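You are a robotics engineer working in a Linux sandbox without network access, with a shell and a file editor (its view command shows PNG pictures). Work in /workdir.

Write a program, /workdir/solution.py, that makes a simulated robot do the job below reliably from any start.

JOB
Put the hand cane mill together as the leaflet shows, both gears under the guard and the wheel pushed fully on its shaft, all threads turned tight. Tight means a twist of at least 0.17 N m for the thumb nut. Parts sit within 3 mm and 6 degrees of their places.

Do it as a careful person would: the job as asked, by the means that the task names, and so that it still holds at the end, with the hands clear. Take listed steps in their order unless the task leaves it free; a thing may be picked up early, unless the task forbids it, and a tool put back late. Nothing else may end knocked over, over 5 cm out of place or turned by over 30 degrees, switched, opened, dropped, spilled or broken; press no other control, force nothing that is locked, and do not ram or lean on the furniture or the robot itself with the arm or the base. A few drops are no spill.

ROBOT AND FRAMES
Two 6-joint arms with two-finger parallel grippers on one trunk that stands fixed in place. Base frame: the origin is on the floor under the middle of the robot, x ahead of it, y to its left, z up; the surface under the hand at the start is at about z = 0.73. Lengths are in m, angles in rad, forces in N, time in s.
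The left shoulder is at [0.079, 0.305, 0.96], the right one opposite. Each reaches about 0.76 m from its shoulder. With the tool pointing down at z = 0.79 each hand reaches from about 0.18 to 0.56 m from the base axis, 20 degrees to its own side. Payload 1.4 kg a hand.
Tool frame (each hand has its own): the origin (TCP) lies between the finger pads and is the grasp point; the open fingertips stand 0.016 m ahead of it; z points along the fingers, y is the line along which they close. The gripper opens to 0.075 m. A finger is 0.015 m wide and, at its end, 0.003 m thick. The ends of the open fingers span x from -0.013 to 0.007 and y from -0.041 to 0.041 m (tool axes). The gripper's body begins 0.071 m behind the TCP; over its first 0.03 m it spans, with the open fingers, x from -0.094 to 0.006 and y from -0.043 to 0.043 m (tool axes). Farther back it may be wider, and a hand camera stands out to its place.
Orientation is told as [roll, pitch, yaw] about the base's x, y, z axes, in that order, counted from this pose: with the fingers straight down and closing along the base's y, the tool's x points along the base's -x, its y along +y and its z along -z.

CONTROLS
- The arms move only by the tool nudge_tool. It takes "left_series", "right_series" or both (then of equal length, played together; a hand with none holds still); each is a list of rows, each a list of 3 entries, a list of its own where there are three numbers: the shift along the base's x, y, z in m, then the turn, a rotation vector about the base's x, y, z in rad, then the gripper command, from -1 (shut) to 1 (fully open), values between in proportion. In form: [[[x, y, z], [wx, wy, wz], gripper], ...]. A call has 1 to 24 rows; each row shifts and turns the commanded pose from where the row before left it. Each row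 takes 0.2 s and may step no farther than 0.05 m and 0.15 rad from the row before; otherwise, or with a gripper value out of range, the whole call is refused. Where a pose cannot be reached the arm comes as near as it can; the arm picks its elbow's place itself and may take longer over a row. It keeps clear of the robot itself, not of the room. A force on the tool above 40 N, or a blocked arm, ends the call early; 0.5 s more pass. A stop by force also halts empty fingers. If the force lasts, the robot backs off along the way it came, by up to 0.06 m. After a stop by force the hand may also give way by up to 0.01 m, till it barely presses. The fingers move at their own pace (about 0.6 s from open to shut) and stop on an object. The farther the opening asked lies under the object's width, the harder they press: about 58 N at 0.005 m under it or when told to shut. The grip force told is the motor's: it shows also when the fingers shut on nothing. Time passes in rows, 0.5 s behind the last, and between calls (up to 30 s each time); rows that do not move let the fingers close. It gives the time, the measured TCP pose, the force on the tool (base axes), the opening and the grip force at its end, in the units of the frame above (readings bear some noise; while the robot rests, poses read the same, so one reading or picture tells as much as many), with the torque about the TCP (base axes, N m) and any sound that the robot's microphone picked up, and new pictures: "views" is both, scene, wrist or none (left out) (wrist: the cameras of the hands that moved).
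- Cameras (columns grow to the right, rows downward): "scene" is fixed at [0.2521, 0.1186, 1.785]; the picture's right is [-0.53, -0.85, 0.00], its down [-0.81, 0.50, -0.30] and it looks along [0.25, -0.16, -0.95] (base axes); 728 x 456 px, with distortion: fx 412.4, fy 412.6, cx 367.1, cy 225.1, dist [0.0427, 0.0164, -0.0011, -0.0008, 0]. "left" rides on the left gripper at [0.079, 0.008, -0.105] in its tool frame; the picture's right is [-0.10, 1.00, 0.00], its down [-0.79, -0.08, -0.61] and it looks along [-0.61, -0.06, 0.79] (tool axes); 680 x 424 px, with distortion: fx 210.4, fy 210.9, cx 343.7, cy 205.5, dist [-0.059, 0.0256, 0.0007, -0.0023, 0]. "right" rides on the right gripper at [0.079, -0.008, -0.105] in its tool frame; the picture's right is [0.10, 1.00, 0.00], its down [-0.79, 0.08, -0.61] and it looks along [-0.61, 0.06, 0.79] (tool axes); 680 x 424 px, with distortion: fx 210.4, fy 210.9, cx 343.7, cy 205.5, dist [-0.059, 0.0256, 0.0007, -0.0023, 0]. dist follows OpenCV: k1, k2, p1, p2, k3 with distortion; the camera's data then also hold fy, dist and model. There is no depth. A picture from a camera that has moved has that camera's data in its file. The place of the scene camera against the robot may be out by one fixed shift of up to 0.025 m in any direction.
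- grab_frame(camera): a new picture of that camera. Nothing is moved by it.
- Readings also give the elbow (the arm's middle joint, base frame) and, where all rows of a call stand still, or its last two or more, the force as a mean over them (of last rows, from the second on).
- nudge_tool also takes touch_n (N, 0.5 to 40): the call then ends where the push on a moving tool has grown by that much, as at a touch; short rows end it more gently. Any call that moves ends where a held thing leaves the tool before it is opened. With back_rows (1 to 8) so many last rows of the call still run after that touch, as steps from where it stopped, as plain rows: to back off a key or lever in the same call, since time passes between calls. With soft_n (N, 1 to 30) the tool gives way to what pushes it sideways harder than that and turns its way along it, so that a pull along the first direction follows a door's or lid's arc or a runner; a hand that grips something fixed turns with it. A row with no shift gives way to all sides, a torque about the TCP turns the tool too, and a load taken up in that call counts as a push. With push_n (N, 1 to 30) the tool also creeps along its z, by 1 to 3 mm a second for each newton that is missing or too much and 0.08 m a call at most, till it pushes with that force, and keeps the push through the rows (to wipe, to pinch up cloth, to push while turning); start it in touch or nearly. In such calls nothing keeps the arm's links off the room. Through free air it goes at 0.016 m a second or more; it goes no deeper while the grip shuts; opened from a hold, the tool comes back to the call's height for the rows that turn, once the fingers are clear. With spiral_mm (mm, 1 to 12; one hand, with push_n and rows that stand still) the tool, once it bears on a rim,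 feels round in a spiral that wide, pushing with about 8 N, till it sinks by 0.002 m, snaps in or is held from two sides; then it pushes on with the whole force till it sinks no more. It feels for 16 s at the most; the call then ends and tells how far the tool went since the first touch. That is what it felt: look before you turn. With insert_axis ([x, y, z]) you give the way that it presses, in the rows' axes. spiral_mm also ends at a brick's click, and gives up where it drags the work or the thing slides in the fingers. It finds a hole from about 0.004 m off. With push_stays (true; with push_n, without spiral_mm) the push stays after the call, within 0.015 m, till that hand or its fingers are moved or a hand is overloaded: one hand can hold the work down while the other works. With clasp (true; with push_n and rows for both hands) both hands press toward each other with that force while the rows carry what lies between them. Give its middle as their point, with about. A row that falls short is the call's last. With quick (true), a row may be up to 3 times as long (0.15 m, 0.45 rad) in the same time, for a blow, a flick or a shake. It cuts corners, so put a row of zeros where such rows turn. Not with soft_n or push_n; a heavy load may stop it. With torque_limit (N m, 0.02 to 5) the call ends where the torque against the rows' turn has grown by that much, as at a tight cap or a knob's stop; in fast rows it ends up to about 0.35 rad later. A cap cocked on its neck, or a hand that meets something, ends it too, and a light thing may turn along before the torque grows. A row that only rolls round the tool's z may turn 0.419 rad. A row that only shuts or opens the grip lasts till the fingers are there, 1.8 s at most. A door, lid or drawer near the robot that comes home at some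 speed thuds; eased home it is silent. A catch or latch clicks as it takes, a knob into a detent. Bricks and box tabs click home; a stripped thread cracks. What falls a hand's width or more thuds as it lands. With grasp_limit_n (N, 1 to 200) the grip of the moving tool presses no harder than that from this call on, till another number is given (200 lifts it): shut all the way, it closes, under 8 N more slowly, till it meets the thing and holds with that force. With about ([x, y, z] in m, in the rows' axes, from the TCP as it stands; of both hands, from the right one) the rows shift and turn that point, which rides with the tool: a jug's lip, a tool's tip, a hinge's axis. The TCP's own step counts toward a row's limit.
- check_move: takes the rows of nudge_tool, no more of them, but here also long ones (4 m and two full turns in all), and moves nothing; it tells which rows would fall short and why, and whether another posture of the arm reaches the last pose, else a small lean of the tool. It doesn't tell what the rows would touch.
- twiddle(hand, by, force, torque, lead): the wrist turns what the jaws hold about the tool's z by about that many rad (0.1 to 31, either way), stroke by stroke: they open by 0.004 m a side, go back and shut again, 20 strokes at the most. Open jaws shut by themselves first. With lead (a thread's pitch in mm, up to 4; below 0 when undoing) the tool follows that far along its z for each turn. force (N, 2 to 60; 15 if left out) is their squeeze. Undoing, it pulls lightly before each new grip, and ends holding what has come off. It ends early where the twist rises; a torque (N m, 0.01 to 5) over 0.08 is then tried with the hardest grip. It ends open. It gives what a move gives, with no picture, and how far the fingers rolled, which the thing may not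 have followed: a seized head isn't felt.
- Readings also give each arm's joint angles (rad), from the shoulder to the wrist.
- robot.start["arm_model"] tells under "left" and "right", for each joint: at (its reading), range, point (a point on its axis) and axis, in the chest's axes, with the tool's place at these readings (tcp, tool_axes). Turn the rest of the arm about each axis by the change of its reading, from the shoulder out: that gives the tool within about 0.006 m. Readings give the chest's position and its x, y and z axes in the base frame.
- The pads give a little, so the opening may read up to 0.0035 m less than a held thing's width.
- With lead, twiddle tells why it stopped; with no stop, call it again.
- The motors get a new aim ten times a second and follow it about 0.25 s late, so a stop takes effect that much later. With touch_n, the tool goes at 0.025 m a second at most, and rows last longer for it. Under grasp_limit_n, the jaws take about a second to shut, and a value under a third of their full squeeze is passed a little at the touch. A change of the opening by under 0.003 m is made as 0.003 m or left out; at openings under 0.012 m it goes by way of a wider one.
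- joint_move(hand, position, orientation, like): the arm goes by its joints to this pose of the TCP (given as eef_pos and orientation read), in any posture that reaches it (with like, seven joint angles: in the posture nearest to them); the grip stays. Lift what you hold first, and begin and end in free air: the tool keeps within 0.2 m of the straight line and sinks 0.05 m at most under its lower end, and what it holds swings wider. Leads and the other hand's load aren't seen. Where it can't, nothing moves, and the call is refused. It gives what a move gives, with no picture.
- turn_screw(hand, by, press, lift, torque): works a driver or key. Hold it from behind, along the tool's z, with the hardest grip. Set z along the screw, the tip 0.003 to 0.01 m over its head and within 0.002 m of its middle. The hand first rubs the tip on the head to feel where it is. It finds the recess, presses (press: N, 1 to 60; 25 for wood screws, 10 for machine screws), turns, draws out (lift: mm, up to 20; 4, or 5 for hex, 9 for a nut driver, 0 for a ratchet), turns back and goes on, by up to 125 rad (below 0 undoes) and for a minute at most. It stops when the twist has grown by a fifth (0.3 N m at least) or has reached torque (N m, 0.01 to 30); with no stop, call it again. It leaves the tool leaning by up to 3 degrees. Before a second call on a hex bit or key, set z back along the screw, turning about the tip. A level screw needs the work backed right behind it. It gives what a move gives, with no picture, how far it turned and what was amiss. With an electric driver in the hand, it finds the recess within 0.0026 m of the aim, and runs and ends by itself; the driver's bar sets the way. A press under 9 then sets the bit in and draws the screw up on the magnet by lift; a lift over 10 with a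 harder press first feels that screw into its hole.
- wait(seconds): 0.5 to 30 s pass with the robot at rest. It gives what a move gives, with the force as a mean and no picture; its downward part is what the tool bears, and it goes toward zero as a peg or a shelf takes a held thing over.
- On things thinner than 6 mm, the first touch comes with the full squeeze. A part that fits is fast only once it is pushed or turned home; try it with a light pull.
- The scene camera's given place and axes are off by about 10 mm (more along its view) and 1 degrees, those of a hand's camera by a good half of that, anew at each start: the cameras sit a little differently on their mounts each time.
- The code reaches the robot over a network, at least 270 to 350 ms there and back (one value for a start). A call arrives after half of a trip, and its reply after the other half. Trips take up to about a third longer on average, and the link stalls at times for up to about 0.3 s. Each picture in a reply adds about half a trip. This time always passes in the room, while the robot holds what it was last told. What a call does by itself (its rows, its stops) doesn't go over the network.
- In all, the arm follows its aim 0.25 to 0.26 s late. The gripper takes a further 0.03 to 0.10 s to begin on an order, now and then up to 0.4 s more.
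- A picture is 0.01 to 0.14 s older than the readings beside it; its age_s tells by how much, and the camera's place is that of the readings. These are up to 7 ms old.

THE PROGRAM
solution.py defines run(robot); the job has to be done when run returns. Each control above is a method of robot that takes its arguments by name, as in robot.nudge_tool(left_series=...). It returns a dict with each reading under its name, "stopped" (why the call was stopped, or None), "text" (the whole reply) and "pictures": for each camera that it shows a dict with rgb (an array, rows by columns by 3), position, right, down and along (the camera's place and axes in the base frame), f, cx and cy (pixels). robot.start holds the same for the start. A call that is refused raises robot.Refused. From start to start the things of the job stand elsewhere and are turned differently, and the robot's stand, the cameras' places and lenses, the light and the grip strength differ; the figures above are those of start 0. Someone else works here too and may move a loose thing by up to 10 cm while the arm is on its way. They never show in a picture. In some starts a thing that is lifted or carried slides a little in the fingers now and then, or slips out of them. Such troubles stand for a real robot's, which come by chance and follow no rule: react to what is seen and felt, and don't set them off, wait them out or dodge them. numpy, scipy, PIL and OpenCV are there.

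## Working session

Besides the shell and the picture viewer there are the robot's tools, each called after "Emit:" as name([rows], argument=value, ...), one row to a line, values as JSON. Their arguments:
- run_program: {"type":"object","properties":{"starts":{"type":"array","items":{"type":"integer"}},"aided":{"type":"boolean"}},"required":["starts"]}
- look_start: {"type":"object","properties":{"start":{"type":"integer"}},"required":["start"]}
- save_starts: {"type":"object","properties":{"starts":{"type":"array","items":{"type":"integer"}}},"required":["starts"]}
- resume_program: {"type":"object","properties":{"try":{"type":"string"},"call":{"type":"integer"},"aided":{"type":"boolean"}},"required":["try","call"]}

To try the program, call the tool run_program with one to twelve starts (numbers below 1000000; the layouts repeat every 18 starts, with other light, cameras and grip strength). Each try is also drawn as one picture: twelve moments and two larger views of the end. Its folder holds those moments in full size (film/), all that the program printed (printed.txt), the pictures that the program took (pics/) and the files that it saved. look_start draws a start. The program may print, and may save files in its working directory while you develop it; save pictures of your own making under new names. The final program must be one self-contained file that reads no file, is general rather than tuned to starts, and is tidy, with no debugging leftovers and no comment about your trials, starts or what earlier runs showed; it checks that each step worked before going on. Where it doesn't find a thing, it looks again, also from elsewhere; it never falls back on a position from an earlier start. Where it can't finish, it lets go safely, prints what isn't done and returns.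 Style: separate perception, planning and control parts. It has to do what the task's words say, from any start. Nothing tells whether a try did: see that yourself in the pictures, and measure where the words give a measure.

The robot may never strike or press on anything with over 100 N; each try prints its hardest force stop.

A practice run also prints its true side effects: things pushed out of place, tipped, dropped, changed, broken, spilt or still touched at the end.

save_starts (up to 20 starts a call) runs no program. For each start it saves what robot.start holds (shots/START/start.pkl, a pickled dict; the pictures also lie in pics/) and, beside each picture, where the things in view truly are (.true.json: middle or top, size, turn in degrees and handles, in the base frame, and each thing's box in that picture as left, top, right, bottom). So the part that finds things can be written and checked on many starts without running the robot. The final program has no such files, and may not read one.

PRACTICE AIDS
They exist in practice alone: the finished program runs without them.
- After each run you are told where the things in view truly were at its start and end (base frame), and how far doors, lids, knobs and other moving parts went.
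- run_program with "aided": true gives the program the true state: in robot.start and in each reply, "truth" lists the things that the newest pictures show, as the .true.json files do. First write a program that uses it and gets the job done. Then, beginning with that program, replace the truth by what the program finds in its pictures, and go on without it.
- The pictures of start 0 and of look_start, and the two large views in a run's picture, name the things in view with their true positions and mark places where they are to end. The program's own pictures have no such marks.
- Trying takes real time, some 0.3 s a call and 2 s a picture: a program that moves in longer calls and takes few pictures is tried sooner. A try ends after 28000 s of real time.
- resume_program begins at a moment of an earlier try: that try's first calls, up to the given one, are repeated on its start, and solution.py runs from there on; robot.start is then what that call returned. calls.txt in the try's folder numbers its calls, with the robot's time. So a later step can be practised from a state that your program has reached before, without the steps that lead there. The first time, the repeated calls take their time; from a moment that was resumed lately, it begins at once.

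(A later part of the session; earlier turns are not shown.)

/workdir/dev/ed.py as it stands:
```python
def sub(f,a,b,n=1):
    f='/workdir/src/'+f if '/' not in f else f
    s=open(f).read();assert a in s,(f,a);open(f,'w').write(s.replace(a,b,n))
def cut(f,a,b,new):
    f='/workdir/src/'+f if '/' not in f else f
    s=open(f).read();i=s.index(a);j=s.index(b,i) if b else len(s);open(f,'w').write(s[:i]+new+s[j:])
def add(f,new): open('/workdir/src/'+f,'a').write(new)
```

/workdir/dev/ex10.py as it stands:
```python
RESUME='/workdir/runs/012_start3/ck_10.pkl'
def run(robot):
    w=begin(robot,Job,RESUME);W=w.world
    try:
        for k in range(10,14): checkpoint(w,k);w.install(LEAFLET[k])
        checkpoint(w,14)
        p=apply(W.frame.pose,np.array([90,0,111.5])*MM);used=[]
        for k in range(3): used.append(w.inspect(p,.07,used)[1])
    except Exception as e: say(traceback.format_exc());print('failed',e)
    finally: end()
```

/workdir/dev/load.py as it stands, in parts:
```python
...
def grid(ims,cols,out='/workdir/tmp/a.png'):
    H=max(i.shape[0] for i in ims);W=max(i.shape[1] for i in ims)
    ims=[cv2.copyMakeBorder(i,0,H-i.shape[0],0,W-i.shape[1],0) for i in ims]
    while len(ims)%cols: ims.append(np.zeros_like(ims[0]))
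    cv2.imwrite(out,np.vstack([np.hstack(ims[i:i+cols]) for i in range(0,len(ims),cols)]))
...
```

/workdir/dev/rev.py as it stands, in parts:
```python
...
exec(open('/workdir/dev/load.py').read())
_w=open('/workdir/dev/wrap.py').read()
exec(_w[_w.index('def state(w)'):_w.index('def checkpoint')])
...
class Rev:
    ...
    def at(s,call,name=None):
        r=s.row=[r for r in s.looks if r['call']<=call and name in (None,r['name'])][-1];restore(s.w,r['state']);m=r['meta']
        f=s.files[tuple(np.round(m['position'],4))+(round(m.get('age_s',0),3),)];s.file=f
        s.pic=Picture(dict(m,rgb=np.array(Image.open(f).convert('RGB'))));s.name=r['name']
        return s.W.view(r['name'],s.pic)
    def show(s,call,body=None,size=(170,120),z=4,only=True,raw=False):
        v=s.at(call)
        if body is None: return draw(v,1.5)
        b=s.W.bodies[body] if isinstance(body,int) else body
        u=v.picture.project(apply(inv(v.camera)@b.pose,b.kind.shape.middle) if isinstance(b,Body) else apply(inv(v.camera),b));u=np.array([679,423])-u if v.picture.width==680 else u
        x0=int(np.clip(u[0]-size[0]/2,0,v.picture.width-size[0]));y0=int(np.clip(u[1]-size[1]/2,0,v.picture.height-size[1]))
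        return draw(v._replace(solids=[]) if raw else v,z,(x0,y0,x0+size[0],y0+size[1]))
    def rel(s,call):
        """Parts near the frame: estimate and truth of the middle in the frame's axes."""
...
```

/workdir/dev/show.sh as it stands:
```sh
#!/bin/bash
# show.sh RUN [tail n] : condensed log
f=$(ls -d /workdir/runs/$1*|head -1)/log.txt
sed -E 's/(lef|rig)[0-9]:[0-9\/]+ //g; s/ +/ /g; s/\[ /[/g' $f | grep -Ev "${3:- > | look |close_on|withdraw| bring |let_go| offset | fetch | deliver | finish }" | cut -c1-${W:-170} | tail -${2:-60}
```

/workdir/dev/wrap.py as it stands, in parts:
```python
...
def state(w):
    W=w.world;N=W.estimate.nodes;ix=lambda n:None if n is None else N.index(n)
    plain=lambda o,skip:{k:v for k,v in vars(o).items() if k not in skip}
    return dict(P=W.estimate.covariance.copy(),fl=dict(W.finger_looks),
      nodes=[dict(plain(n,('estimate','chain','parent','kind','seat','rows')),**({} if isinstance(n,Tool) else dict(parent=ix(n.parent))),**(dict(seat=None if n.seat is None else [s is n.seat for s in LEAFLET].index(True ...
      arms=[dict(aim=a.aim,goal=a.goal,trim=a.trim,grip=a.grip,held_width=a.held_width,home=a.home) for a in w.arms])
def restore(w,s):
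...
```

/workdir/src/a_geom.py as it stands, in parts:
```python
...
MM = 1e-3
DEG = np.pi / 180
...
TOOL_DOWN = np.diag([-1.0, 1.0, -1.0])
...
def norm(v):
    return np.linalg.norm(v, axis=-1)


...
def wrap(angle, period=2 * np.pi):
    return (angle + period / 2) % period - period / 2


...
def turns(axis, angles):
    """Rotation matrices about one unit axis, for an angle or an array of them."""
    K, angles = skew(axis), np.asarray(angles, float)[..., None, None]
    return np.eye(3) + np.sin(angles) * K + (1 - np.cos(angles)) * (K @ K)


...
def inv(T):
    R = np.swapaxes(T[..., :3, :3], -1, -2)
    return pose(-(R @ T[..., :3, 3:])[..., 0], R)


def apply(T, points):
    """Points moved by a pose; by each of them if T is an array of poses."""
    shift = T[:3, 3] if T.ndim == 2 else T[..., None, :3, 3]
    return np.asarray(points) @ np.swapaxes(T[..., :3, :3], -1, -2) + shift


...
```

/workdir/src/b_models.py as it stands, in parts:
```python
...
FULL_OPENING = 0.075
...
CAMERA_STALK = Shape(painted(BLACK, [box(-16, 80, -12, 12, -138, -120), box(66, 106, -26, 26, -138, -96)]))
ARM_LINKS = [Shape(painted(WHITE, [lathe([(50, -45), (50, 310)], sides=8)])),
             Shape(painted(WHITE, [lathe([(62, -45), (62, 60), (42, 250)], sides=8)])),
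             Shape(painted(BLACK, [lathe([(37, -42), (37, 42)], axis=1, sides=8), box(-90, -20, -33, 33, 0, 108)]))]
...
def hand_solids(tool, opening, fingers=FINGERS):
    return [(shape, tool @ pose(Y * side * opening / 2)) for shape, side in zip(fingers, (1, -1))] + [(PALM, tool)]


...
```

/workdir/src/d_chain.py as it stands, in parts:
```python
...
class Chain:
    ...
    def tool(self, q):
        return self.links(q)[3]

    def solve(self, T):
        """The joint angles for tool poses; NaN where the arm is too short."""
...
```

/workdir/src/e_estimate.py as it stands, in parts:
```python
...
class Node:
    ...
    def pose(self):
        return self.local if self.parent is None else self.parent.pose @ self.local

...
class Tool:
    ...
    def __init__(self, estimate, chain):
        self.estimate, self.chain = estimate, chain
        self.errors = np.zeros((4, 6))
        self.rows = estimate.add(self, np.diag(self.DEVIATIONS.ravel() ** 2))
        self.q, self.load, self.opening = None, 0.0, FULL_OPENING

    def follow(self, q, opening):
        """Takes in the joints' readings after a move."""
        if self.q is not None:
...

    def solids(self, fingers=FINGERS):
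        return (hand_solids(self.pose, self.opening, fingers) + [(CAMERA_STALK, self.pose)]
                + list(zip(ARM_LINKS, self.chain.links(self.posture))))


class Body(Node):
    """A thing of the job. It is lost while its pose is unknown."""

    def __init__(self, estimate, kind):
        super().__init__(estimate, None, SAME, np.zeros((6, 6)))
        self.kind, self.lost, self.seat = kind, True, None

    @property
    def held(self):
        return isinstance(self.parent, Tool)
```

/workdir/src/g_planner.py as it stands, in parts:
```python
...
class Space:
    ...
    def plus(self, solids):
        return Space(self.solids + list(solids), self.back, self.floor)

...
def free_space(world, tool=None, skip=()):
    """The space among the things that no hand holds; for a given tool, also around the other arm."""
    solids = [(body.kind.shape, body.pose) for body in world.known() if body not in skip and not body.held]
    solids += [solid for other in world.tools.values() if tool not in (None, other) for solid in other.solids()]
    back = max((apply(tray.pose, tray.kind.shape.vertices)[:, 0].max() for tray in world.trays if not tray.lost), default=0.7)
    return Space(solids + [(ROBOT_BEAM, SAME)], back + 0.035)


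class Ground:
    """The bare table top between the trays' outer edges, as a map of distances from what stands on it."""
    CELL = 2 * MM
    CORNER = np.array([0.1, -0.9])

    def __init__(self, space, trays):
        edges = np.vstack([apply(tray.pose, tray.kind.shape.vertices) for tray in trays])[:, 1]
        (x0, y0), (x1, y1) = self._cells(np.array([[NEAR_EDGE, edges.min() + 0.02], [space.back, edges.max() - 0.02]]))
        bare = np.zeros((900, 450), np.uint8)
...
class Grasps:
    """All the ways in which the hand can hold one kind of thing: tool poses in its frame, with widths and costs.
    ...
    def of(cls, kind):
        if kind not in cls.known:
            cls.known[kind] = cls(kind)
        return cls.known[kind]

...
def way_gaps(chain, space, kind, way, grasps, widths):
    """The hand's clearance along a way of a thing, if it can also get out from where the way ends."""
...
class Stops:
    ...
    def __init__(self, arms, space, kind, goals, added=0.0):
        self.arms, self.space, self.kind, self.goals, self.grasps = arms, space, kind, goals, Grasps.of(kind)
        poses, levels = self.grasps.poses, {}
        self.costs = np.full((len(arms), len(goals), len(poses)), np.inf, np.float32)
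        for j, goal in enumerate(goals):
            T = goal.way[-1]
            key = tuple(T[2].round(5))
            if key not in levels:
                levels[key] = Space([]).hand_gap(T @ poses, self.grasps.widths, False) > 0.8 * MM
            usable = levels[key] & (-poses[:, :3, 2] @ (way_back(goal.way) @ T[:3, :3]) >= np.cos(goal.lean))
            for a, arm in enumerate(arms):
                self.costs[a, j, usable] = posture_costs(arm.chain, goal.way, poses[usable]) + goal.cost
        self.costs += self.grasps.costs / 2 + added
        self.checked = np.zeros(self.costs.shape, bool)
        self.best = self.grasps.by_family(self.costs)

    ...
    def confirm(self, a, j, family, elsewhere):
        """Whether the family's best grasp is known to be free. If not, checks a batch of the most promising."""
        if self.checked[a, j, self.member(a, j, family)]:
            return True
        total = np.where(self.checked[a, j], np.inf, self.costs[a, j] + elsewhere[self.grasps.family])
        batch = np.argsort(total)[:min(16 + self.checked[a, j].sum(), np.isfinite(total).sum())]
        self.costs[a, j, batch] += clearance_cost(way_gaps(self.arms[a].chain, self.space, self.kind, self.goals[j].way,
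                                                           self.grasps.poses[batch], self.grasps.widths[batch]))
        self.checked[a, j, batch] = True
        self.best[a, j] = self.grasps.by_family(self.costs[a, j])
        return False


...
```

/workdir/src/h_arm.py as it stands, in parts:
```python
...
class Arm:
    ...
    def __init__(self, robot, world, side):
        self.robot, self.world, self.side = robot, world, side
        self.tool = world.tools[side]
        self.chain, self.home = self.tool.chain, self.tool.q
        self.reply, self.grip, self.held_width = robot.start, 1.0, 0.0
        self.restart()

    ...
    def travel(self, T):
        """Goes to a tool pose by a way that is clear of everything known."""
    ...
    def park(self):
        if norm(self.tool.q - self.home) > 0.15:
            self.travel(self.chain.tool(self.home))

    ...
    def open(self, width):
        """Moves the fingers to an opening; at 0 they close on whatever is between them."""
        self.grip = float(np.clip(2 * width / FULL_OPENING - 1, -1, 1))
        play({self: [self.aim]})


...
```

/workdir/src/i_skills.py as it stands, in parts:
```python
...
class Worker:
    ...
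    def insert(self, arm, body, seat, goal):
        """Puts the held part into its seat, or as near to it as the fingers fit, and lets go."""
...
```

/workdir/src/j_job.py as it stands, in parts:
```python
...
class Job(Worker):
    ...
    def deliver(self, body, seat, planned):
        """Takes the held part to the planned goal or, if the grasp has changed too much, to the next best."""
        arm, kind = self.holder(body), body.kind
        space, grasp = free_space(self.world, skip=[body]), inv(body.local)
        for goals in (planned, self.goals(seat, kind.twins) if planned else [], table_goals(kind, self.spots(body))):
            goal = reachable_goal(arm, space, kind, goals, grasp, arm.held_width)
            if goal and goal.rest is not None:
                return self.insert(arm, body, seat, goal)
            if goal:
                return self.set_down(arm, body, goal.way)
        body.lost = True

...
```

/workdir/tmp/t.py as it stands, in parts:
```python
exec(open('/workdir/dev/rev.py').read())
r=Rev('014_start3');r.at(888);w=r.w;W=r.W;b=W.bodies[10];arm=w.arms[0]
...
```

```bash
cd /workdir && python - <<'E'
import sys;sys.path.insert(0,'/workdir/dev')
from ed import *
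sub('e_estimate.py','''        self.q, self.load, self.opening = None, 0.0, FULL_OPENING
''','''        self.q, self.load, self.opening = None, 0.0, FULL_OPENING
        outward = turns(Z, np.sign(chain.base[1, 3]) * 32 * DEG)
        self.home = chain.solve(pose(chain.base[:3, 3] * (1, 1, 0) + outward @ (0.25, 0, 0.97), outward @ TOOL_DOWN))
''')
cut('e_estimate.py','    def solids(self','class Body','''    def solids(self, posture=None):
        links = self.chain.links(self.posture if posture is None else posture)
        return hand_solids(links[3], self.opening) + [(CAMERA_STALK, links[3])] + list(zip(ARM_LINKS, links))


''')
sub('h_arm.py','self.chain, self.home = self.tool.chain, self.tool.q','self.chain = self.tool.chain')
sub('h_arm.py','''        if norm(self.tool.q - self.home) > 0.15:
            self.travel(self.chain.tool(self.home))''','''        if norm(self.tool.posture - self.tool.home) > 0.15:
            self.travel(self.chain.tool(self.tool.home))''')
sub('g_planner.py','''class Ground:''','''def beside_parked(space, arms):
    """For each arm, the space that is left to it while the other is parked."""
    return [space.plus(solid for other in arms if other is not arm for solid in other.tool.solids(other.tool.home))
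            for arm in arms]


class Ground:''')
sub('g_planner.py','''        self.arms, self.space, self.kind, self.goals, self.grasps = arms, space, kind, goals, Grasps.of(kind)
''','''        self.arms, self.kind, self.goals, self.grasps = arms, kind, goals, Grasps.of(kind)
        self.spaces = beside_parked(space, arms)
''')
sub('g_planner.py','way_gaps(self.arms[a].chain, self.space, self.kind,','way_gaps(self.arms[a].chain, self.spaces[a], self.kind,')
sub('j_job.py','''        space, grasp = free_space(self.world, skip=[body]), inv(body.local)''','''        space, grasp = free_space(self.world, arm.tool), inv(body.local)''')
sub('dev/wrap.py',',home=a.home','')
sub('i_skills.py','by=9.0','by=7.0');sub('i_skills.py','23 * MM','21 * MM',2)
E
sed -i "s#012_start3/ck_10#014_start3/ck_12#; s/range(10,14)/range(12,14)/; s/print('failed',e)/print('failed',e);checkpoint(w,'fail')/" dev/ex10.py; python dev/build.py dev/wrap.py dev/ex10.py; wc -l runs/014_start3/calls.txt; sed -n '875p' runs/014_start3/calls.txt
```

```text
2483 lines
888 runs/014_start3/calls.txt
875 2153.2 s grab_frame
```

Emit:
resume_program(try="014_start3", call=875, aided=true)

```text
start 3: the program ran to its end; ended at 2787 s after 341 calls; force stops 0; side effects: none; picture: runs/015_start3/film.png
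truly, at the start (base frame, m): cane mill frame middle [0.525, 0.016, 0.809], turned 70.0 degrees; juice pan middle [0.685, 0.405, 0.746], turned -90.0 degrees; half bearing middle [0.509, 0.172, 0.742], turned -93.0 degrees; double bearing middle [0.492, 0.305, 0.759], turned -90.0 degrees; half bearing middle [0.492, 0.37, 0.748], turned -90.0 degrees; half bearing middle [0.47, -0.202, 0.748], turned -86.0 degrees; double bearing middle [0.474, -0.266, 0.759], turned -86.0 degrees; half bearing middle [0.479, -0.331, 0.748], turned -86.0 degrees; short roller middle [0.571, 0.386, 0.767], turned 180.0 degrees; long roller middle [0.555, -0.288, 0.767], turned -176.0 degrees; gear guard middle [0.7, 0.268, 0.808], turned -90.0 degrees; mill top plate middle [0.676, -0.372, 0.747], turned 4.0 degrees; hand wheel middle [0.67, -0.229, 0.765], turned 64.0 degrees; feed chute middle [0.658, 0.207, 0.752], turned 105.0 degrees; thumb nut middle [0.492, 0.435, 0.749], turned -90.0 degrees; thumb nut middle [0.484, -0.396, 0.749], turned -86.0 degrees
truly, at the end (base frame, m): cane mill frame middle [0.338, -0.005, 0.809], turned -61.0 degrees; juice pan middle [0.338, -0.007, 0.756], turned -61.0 degrees; half bearing middle [0.364, -0.051, 0.784], turned -61.0 degrees; double bearing middle [0.364, -0.051, 0.819], turned -62.0 degrees; half bearing middle [0.364, -0.051, 0.854], turned -62.0 degrees; short roller middle [0.336, 0.001, 0.796], turned 29.0 degrees; long roller middle [0.342, -0.01, 0.842], turned -151.0 degrees; gear guard middle [0.301, 0.062, 0.818], turned -61.0 degrees; mill top plate middle [0.338, -0.005, 0.878], turned 119.0 degrees; hand wheel middle [0.67, -0.229, 0.765], turned 64.0 degrees; feed chute middle [0.285, -0.034, 0.785], turned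 -61.0 degrees; thumb nut middle [0.292, 0.03, 0.888], turned 67.0 degrees; thumb nut middle [0.385, -0.04, 0.888], turned -150.0 degrees; second mill tray middle [0.59, -0.293, 0.749], turned -86.0 degrees; first mill tray middle [0.605, 0.34, 0.749], turned -90.0 degrees; tea cup middle [0.48, 0.758, 0.771], turned 176.0 degrees
the feed chute does not go into its seat
```

```bash
cd /workdir; W=200 dev/show.sh 015_start3 200 ' > | look |close_on|withdraw| bring |let_go| offset | fetch | deliver | finish | install | insert |inspect| = |!!|TRUTH' | head -50; grep TRUTH runs/015_start3/log.txt | tail -1; W=150 dev/show.sh 015_start3 2000 'xxx' | awk '/enter right feed|enter left feed/{c++} c==1' | head -64 | tail -50; cat > tmp/t.py <<'E'
exec(open('/workdir/dev/rev.py').read())
r=Rev('015_start3');cs=[x['call'] for x in r.looks][-3:]
grid([r.show(c,apply(r.W.frame.pose,np.array([80,0,111.5])*MM) if r.at(c) else 0,(110,80),5,raw=k) for k in (0,1) for c in cs],3)
E
python tmp/t.py
```

```text
875 CHECKPOINT 12 call 875 t 443 cpu 1
875 route LRL 10.6
875 pick feed_chute10 left w18 g[-18.5 34. 69.2] z[74 -67 0] to [211.8 -269. 734.9]
890 set_down left feed_chute10 
904 route RL 6.0
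904 pick feed_chute10 right w18 g[-18.5 -16. 69.2] z[74 67 0] to [383.1 -209.1 734.3]
919 set_down right feed_chute10 
931 route L 1.2
931 pick feed_chute10 left w35 g[-0. -12. 75.] z[0 0 -100] seat
956 enter left feed_chute10 feed chute 
1063 TROUBLE enter the feed chute does not go into its seat
1063 recover
1063 set_down left feed_chute10 
1076 route L 1.8
1076 pick feed_chute10 left w35 g[0. 24.8 74.9] z[0 21 -98] seat
1103 enter left feed_chute10 feed chute 
1128 OFFSET feed chute [0.6 0.5 0.4] 1.6
1128 CHECKPOINT 13 call 1128 t 782 cpu 37
1128 route LL 6.5
1128 pick gear_guard9 left w12 g[-3.8 -5.3 142.4] z[24 88 -41] to [490. 100. 730.]
1145 set_down left gear_guard9 
1159 route L 0.8
1159 pick gear_guard9 left w62 g[-3.5 0. 104.9] z[59 0 -81] seat
1181 enter left gear_guard9 gear guard 
1208 OFFSET gear guard [0.9 0.1 0.9] 0.2
1208 CHECKPOINT 14 call 1208 t 865 cpu 49
1216 END t 873 cpu 51
1208  TRUTH jui[ 2 -1 26]t0 hal[-53   1  54]t0 dou[-53   1  89]t0 hal[-53   1 124]t180 hal[53  0 54]t0 dou[53  0 89]t0 hal[ 53   0 124]t180 sho[-6  1 66]t90 lon[  6   1 112]t90 gea[-77   0  88]t0 top[  0   0 148]t0 fee[  0 -60  55]t1 thu[-53 -23 158]t0 thu[ 53  24 158]t0 F[0.338, -0.005]-61.0
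970 > l 5 p [266.4 -39.9 841. ] lag [-0.8 0.1 1.1] [0. -0. -0.3] F [0.1 0.3 1.4] w 35.6
971 look left lon15:54/52 top16:73/192 thu6:63/138 *fee10:72/139
972 > l 5 p [264.8 -39.3 841.5] lag [0.6 -0.7 0.6] [-0. 0.1 0.2] F [1. -2.3 2.8] w 35.6
973 > l 5 p [266.4 -39.5 842.4] lag [-1. -0.5 -0.3] [0. -0.1 0. ] F [0.6 0.4 0.6] w 35.6
974 > l 5 p [265.2 -39. 841.7] lag [0.2 -1. 0.4] [-0.1 -0.1 0.1] F [1.1 -1.9 1.3] w 35.6
975 > l 5 p [264.8 -40.2 842.6] lag [0.7 0.2 -0.5] [0.1 0. 0.2] F [0.3 -1.1 0.2] w 35.6
976 look left top16:70/184 lon15:54/54 thu6:66/138 *fee10:71/145
977 > l 2 p [266.4 -39.3 840.4] lag [-1.1 -0.7 -3. ] [-0. 0.4 0.1] F [0.5 -2.9 6.2] w 35.6
978 > l 2 p [266.4 -38.8 839.3] lag [-1.1 -1.2 -6.4] [-0.2 0.8 0.1] F [-1.6 -1. 13.5] w 35.6
979 > l 6 p [266.8 -41. 843.4] lag [-1.4 1.1 0.5] [0.2 0.7 0.1] F [-0.9 1.4 -1.3] w 35.6
980 > l 5 p [266.4 -38.7 842.1] lag [-1.1 -1.2 -0.1] [-0.2 0.5 -0. ] F [0. 0. 0.2] w 35.6
981 > l 5 p [265. -40.6 842.3] lag [0.3 0.6 -0.2] [-0. -0.2 -0. ] F [-0.3 0.1 0.3] w 35.6
982 > l 5 p [265.2 -40.4 842.2] lag [0.1 0.4 -0.1] [-0. -0.2 -0. ] F [0.6 0.8 0. ] w 35.6
983 > l 5 p [264.2 -40.3 841.7] lag [1.1 0.2 0.4] [-0.1 -0.1 0.1] F [1. -4.1 2. ] w 35.6
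984 look left top16:72/210 lon15:48/46 fra0:82/23 thu6:67/137 *fee10:74/154
985 > l 2 p [264.9 -39.3 840.6] lag [0.3 -0.7 -3.1] [0. -0.2 0. ] F [-0.8 -0.8 8. ] w 35.6
986 > l 2 p [264.6 -39. 839.7] lag [0.6 -1.1 -6.8] [-0.1 0. 0. ] F [-2.5 -1.6 15.6] w 35.6
987 > l 6 p [265.9 -40. 842.4] lag [-0.6 -0. 1.5] [0.2 0.1 0.1] F [-0.7 1.3 -1.2] w 35.6
988 > l 5 p [266.2 -38.6 841.9] lag [-1. -1.5 0.1] [0.1 0.2 -0.1] F [-1.1 1.5 -0.2] w 35.6
989 > l 5 p [265.9 -40.6 843.2] lag [-0.6 0.6 -1.3] [0.2 0.1 0.1] F [0. 1.1 0.4] w 35.6
990 > l 5 p [265. -40.5 841.6] lag [0.3 0.4 0.4] [-0.1 -0.3 0. ] F [-0.5 0.4 0.2] w 35.6
991 > l 5 p [264.4 -40. 841.4] lag [0.9 -0.1 0.6] [0. -0.1 0. ] F [2.2 -3.2 2.3] w 35.6
992 look left top16:74/182 lon15:51/48 fra0:79/24 thu6:66/137 *fee10:72/148
993 > l 2 p [265.3 -38.9 840.6] lag [-0.2 -1.2 -3.2] [0.1 0. 0. ] F [-0.5 -1.7 6.2] w 35.6
994 > l 2 p [264.6 -38.8 839.6] lag [0.6 -1.3 -6.8] [-0.2 0.5 -0. ] F [-1.9 -1. 12.4] w 35.6
995 > l 6 p [266.5 -40.2 842.8] lag [-1.3 0.2 1. ] [0.1 0.5 -0.1] F [-0.8 0.8 -0.6] w 35.6
996 > l 5 p [265.9 -40.2 841.7] lag [-0.6 -0.1 0.1] [-0.2 0.3 -0.1] F [-0.7 0.3 1. ] w 35.6
997 > l 5 p [265.3 -40.2 842.3] lag [-0. -0.1 -0.5] [-0.2 0.3 0. ] F [-0.4 1.5 -0.5] w 35.6
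998 > l 5 p [265.2 -40.4 842.1] lag [0.1 0. -0.2] [0.2 -0.2 -0.2] F [0.3 -2.4 2.2] w 35.6
999 > l 5 p [265.7 -40.2 842. ] lag [-0.4 -0. -0.1] [0.2 -0.2 -0.2] F [-0.2 -2.3 2.3] w 35.6
1000 look left lon15:54/48 top16:73/179 fra0:85/22 thu6:65/138 *fee10:75/149
1001 > l 2 p [264.4 -40.8 840.5] lag [0.8 0.4 -3.1] [-0.1 -0.1 -0. ] F [-2.3 1.8 8.3] w 35.6
1002 > l 2 p [264.9 -40.2 839.6] lag [0.3 -0.2 -6.8] [-0.1 0.1 -0. ] F [-3.1 -1. 14.6] w 35.6
1003 > l 6 p [266. -40.6 842.5] lag [-0.7 0.3 1.4] [-0. 0. -0.2] F [-1. -0.3 -0.4] w 35.6
1004 > l 5 p [265.5 -41. 841.7] lag [0.2 0.4 0.2] [-0.2 -0.1 -0.1] F [-1. -0.2 0. ] w 35.6
1005 look left top16:74/185 lon15:53/53 fra0:86/21 thu6:67/138 *fee10:76/142
1006 > l 2 p [266.3 -40.3 840.8] lag [-0.8 -0.3 -3.5] [-0.2 0.1 0. ] F [-1.4 -2.9 9.5] w 35.6
1007 > l 2 p [265.8 -40.2 839.9] lag [-0.2 -0.4 -7.1] [-0.2 0.4 0.1] F [-1.5 -2.7 16. ] w 35.6
1008 > l 6 p [265.9 -41.2 842.8] lag [-0.3 0.6 0.9] [-0.1 0.3 -0.1] F [-0.6 1.9 -0.9] w 35.6
1009 > l 5 p [265.5 -40.6 841.6] lag [-0.2 -0.2 0.2] [-0.2 0.2 -0.1] F [0.5 0. 0.8] w 35.6
1010 > l 5 p [265. -40.8 841.8] lag [0.3 -0.1 0. ] [-0. 0. 0.] F [0.5 -3.7 2.7] w 35.6
1011 look left top16:67/208 lon15:56/48 fra0:78/23 thu6:67/137 *fee10:76/152
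1012 > l 2 p [264.7 -40.3 840.9] lag [0.5 -0.5 -3.6] [0. -0.1 0.1] F [0.1 -3.2 10.5] w 35.6
1013 > l 3 p [265.7 -40.4 842.4] lag [-0.5 -0.4 1.4] [0.2 -0.1 -0.1] F [-0.3 1.4 -1.2] w 35.6
1014 > l 5 p [265.4 -40.4 841.9] lag [0.1 -0.5 -0.1] [0. -0.1 -0.1] F [0.7 -0.8 -0.9] w 35.6
1015 > l 5 p [265.4 -40.2 841.7] lag [0.1 -0.7 0.1] [0.1 -0. -0.1] F [0.5 -3.3 1.8] w 35.6
1016 > l 5 p [265.7 -40.2 841.9] lag [-0.2 -0.7 -0.1] [0.1 -0.1 0.1] F [-1.6 1.2 0.1] w 35.6
1017 > l 5 p [265.4 -40.6 841.6] lag [0. -0.3 0.2] [0. -0.1 0.2] F [-1.2 2. -0.1] w 35.6
1018 look left lon15:56/53 top16:75/185 fra0:86/21 thu6:68/138 *fee10:76/144
1019 > l 2 p [265.5 -40.5 840.7] lag [-0.1 -0.4 -3.6] [-0.1 0. 0.1] F [-2.4 0.8 8.7] w 35.6
```

View /workdir/tmp/a.png

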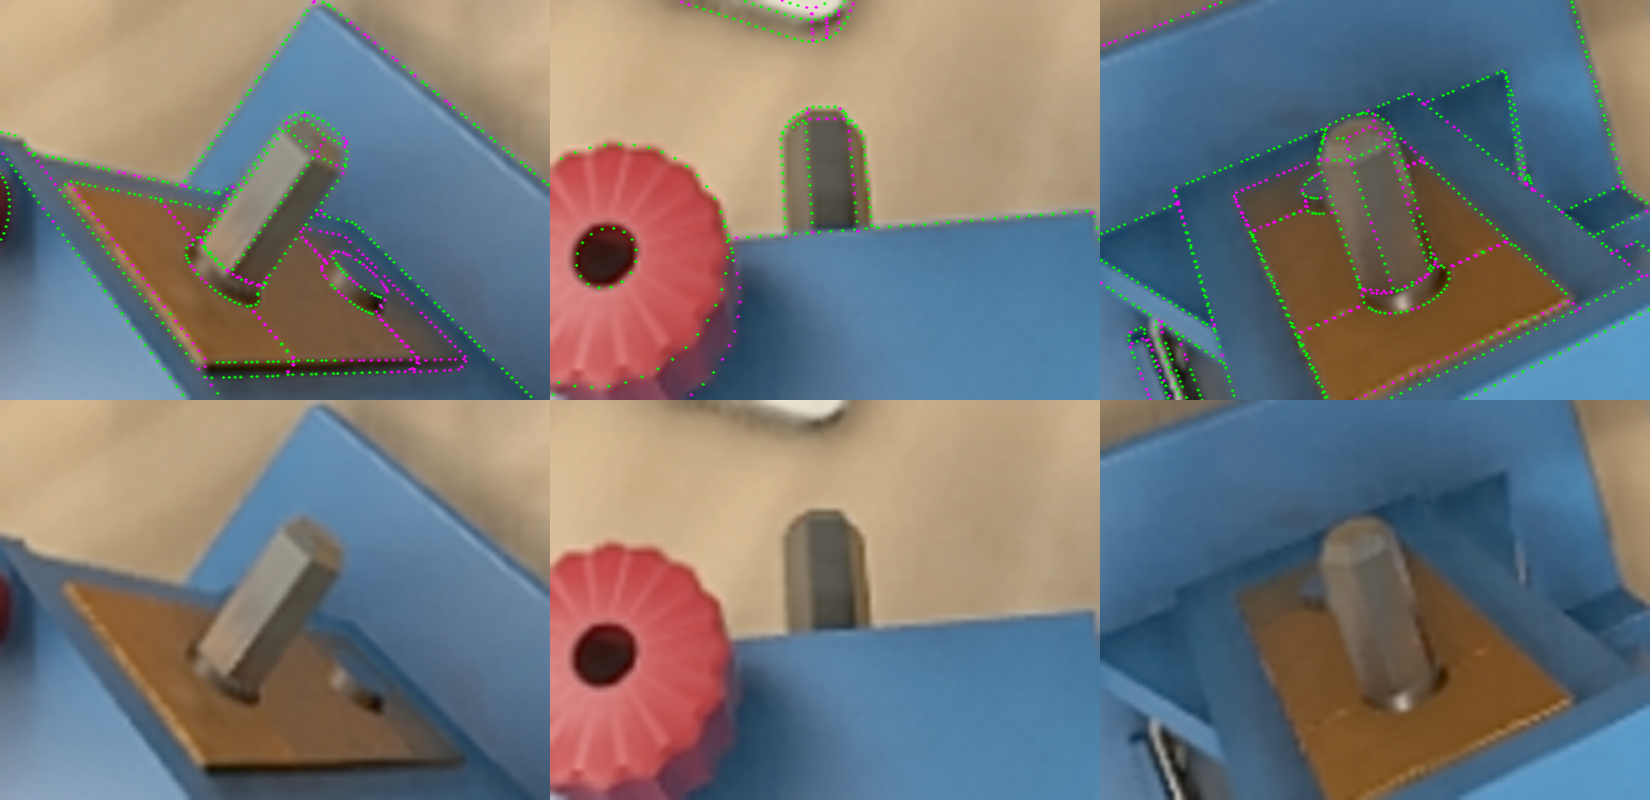

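```bash
cd /workdir && cat > tmp/t.py <<'E'
exec(open('/workdir/dev/rev.py').read())
r=Rev('015_start3')
import io,contextlib
for c in (956,971,984,1000,1030,1060,1103,1110,1118,1128):
    b=io.StringIO()
    with contextlib.redirect_stdout(b): r.rel(c)
    print([l for l in b.getvalue().split('\n') if 'chute' in l][0], (inv(r.W.frame.pose)@r.W.bodies[10].pose)[:3,3]*1e3)
grid([r.show(c,10,(260,200),2.5) for c in (984,1110)],2)
E
python tmp/t.py
```

```text
954 feed chute 10 est [  0.03 -83.95  87.05] z [ 0. -0.  1.] yaw 0.2 | true [ -1.77 -83.63  86.  ] yaw 0.0 tilt 3 [ -0.   -92.92  48.04]
971 feed chute 10 est [  0.17 -61.34  74.6 ] z [0. 0. 1.] yaw 0.2 | true [ -1.69 -60.8   73.  ] yaw 0.0 tilt 3 [  0.17 -70.45  35.63]
984 feed chute 10 est [ -0.67 -63.61  75.14] z [0. 0. 1.] yaw -0.2 | true [ -2.27 -63.91  73.  ] yaw 0.0 tilt 3 [ -0.74 -72.73  36.17]
1000 feed chute 10 est [  0.2  -63.18  75.54] z [-0.    0.01  1.  ] yaw 0.0 | true [ -1.79 -63.04  73.  ] yaw 0.0 tilt 3 [  0.26 -72.5   36.62]
1030 feed chute 10 est [  1.17 -63.67  75.88] z [-0.    0.01  1.  ] yaw 0.1 | true [ -0.04 -64.01  73.  ] yaw 0.0 tilt 3 [  1.25 -72.86  36.93]
1054 feed chute 10 est [  0.54 -63.09  76.08] z [0. 0. 1.] yaw -0.1 | true [ -0.91 -63.52  73.  ] yaw 0.0 tilt 3 [  0.39 -72.2   37.11]
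1100 feed chute 10 est [ -0.95 -82.87  85.72] z [ 0. -0.  1.] yaw 0.4 | true [ -2.16 -82.27  85.  ] yaw 0.0 tilt 2 [ -0.96 -91.86  46.72]
1108 feed chute 10 est [  0.51 -62.62  76.21] z [-0.  0.  1.] yaw -0.6 | true [ -1.3  -62.16  75.  ] yaw -1.0 tilt 2 [  0.54 -71.73  37.24]
1118 feed chute 10 est [  0.09 -61.7   75.63] z [0. 0. 1.] yaw 0.0 | true [ -0.82 -61.29  75.  ] yaw 0.0 tilt 2 [  0.09 -70.7   36.64]
1128 feed chute 10 est [  0.6  -61.55  55.3 ] z [-0.01  0.01  1.  ] yaw -1.2 | true [ -0.82 -61.29  55.  ] yaw 0.0 tilt 1 [  0.96 -71.    16.41]
```

View /workdir/tmp/a.png

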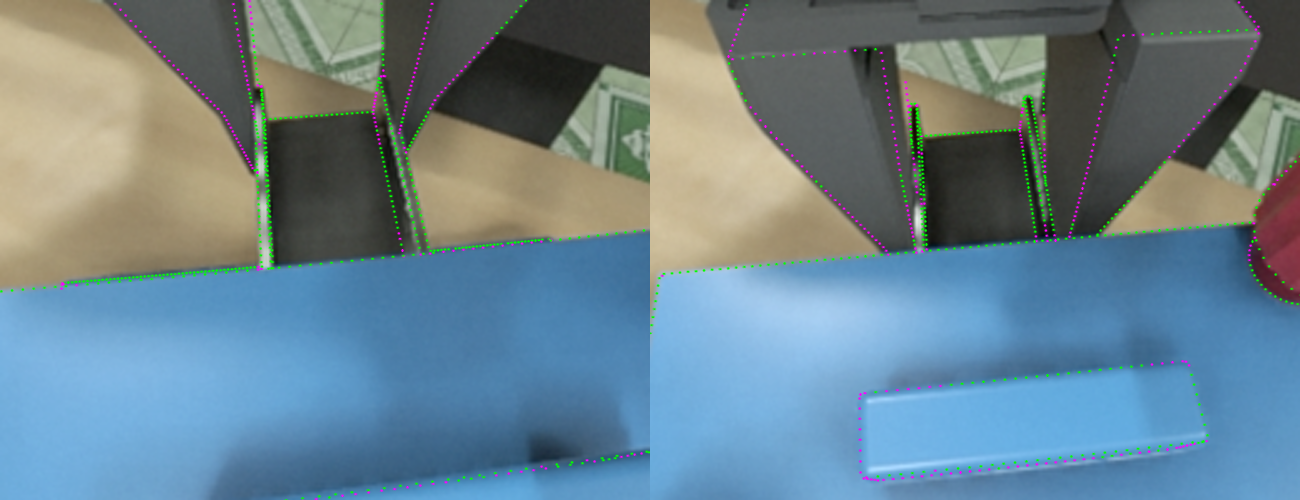

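```bash
cd /workdir && wc -l src/*.py dev/*.py
```

```text
   298 src/a_geom.py
   219 src/b_models.py
   225 src/c_vision.py
    79 src/d_chain.py
   139 src/e_estimate.py
   303 src/f_world.py
   518 src/g_planner.py
   150 src/h_arm.py
   336 src/i_skills.py
   112 src/j_job.py
    78 dev/ba.py
    56 dev/base.py
     5 dev/build.py
     7 dev/ed.py
    30 dev/ex1.py
    10 dev/ex10.py
    68 dev/ex2.py
    58 dev/ex3.py
    39 dev/ex4.py
    25 dev/ex5.py
    28 dev/ex6.py
     9 dev/ex7.py
    18 dev/ex8.py
    17 dev/ex9.py
    76 dev/handfit.py
    66 dev/lib.py
    42 dev/load.py
    84 dev/models.py
    35 dev/rev.py
    89 dev/wrap.py
  3219 total
```

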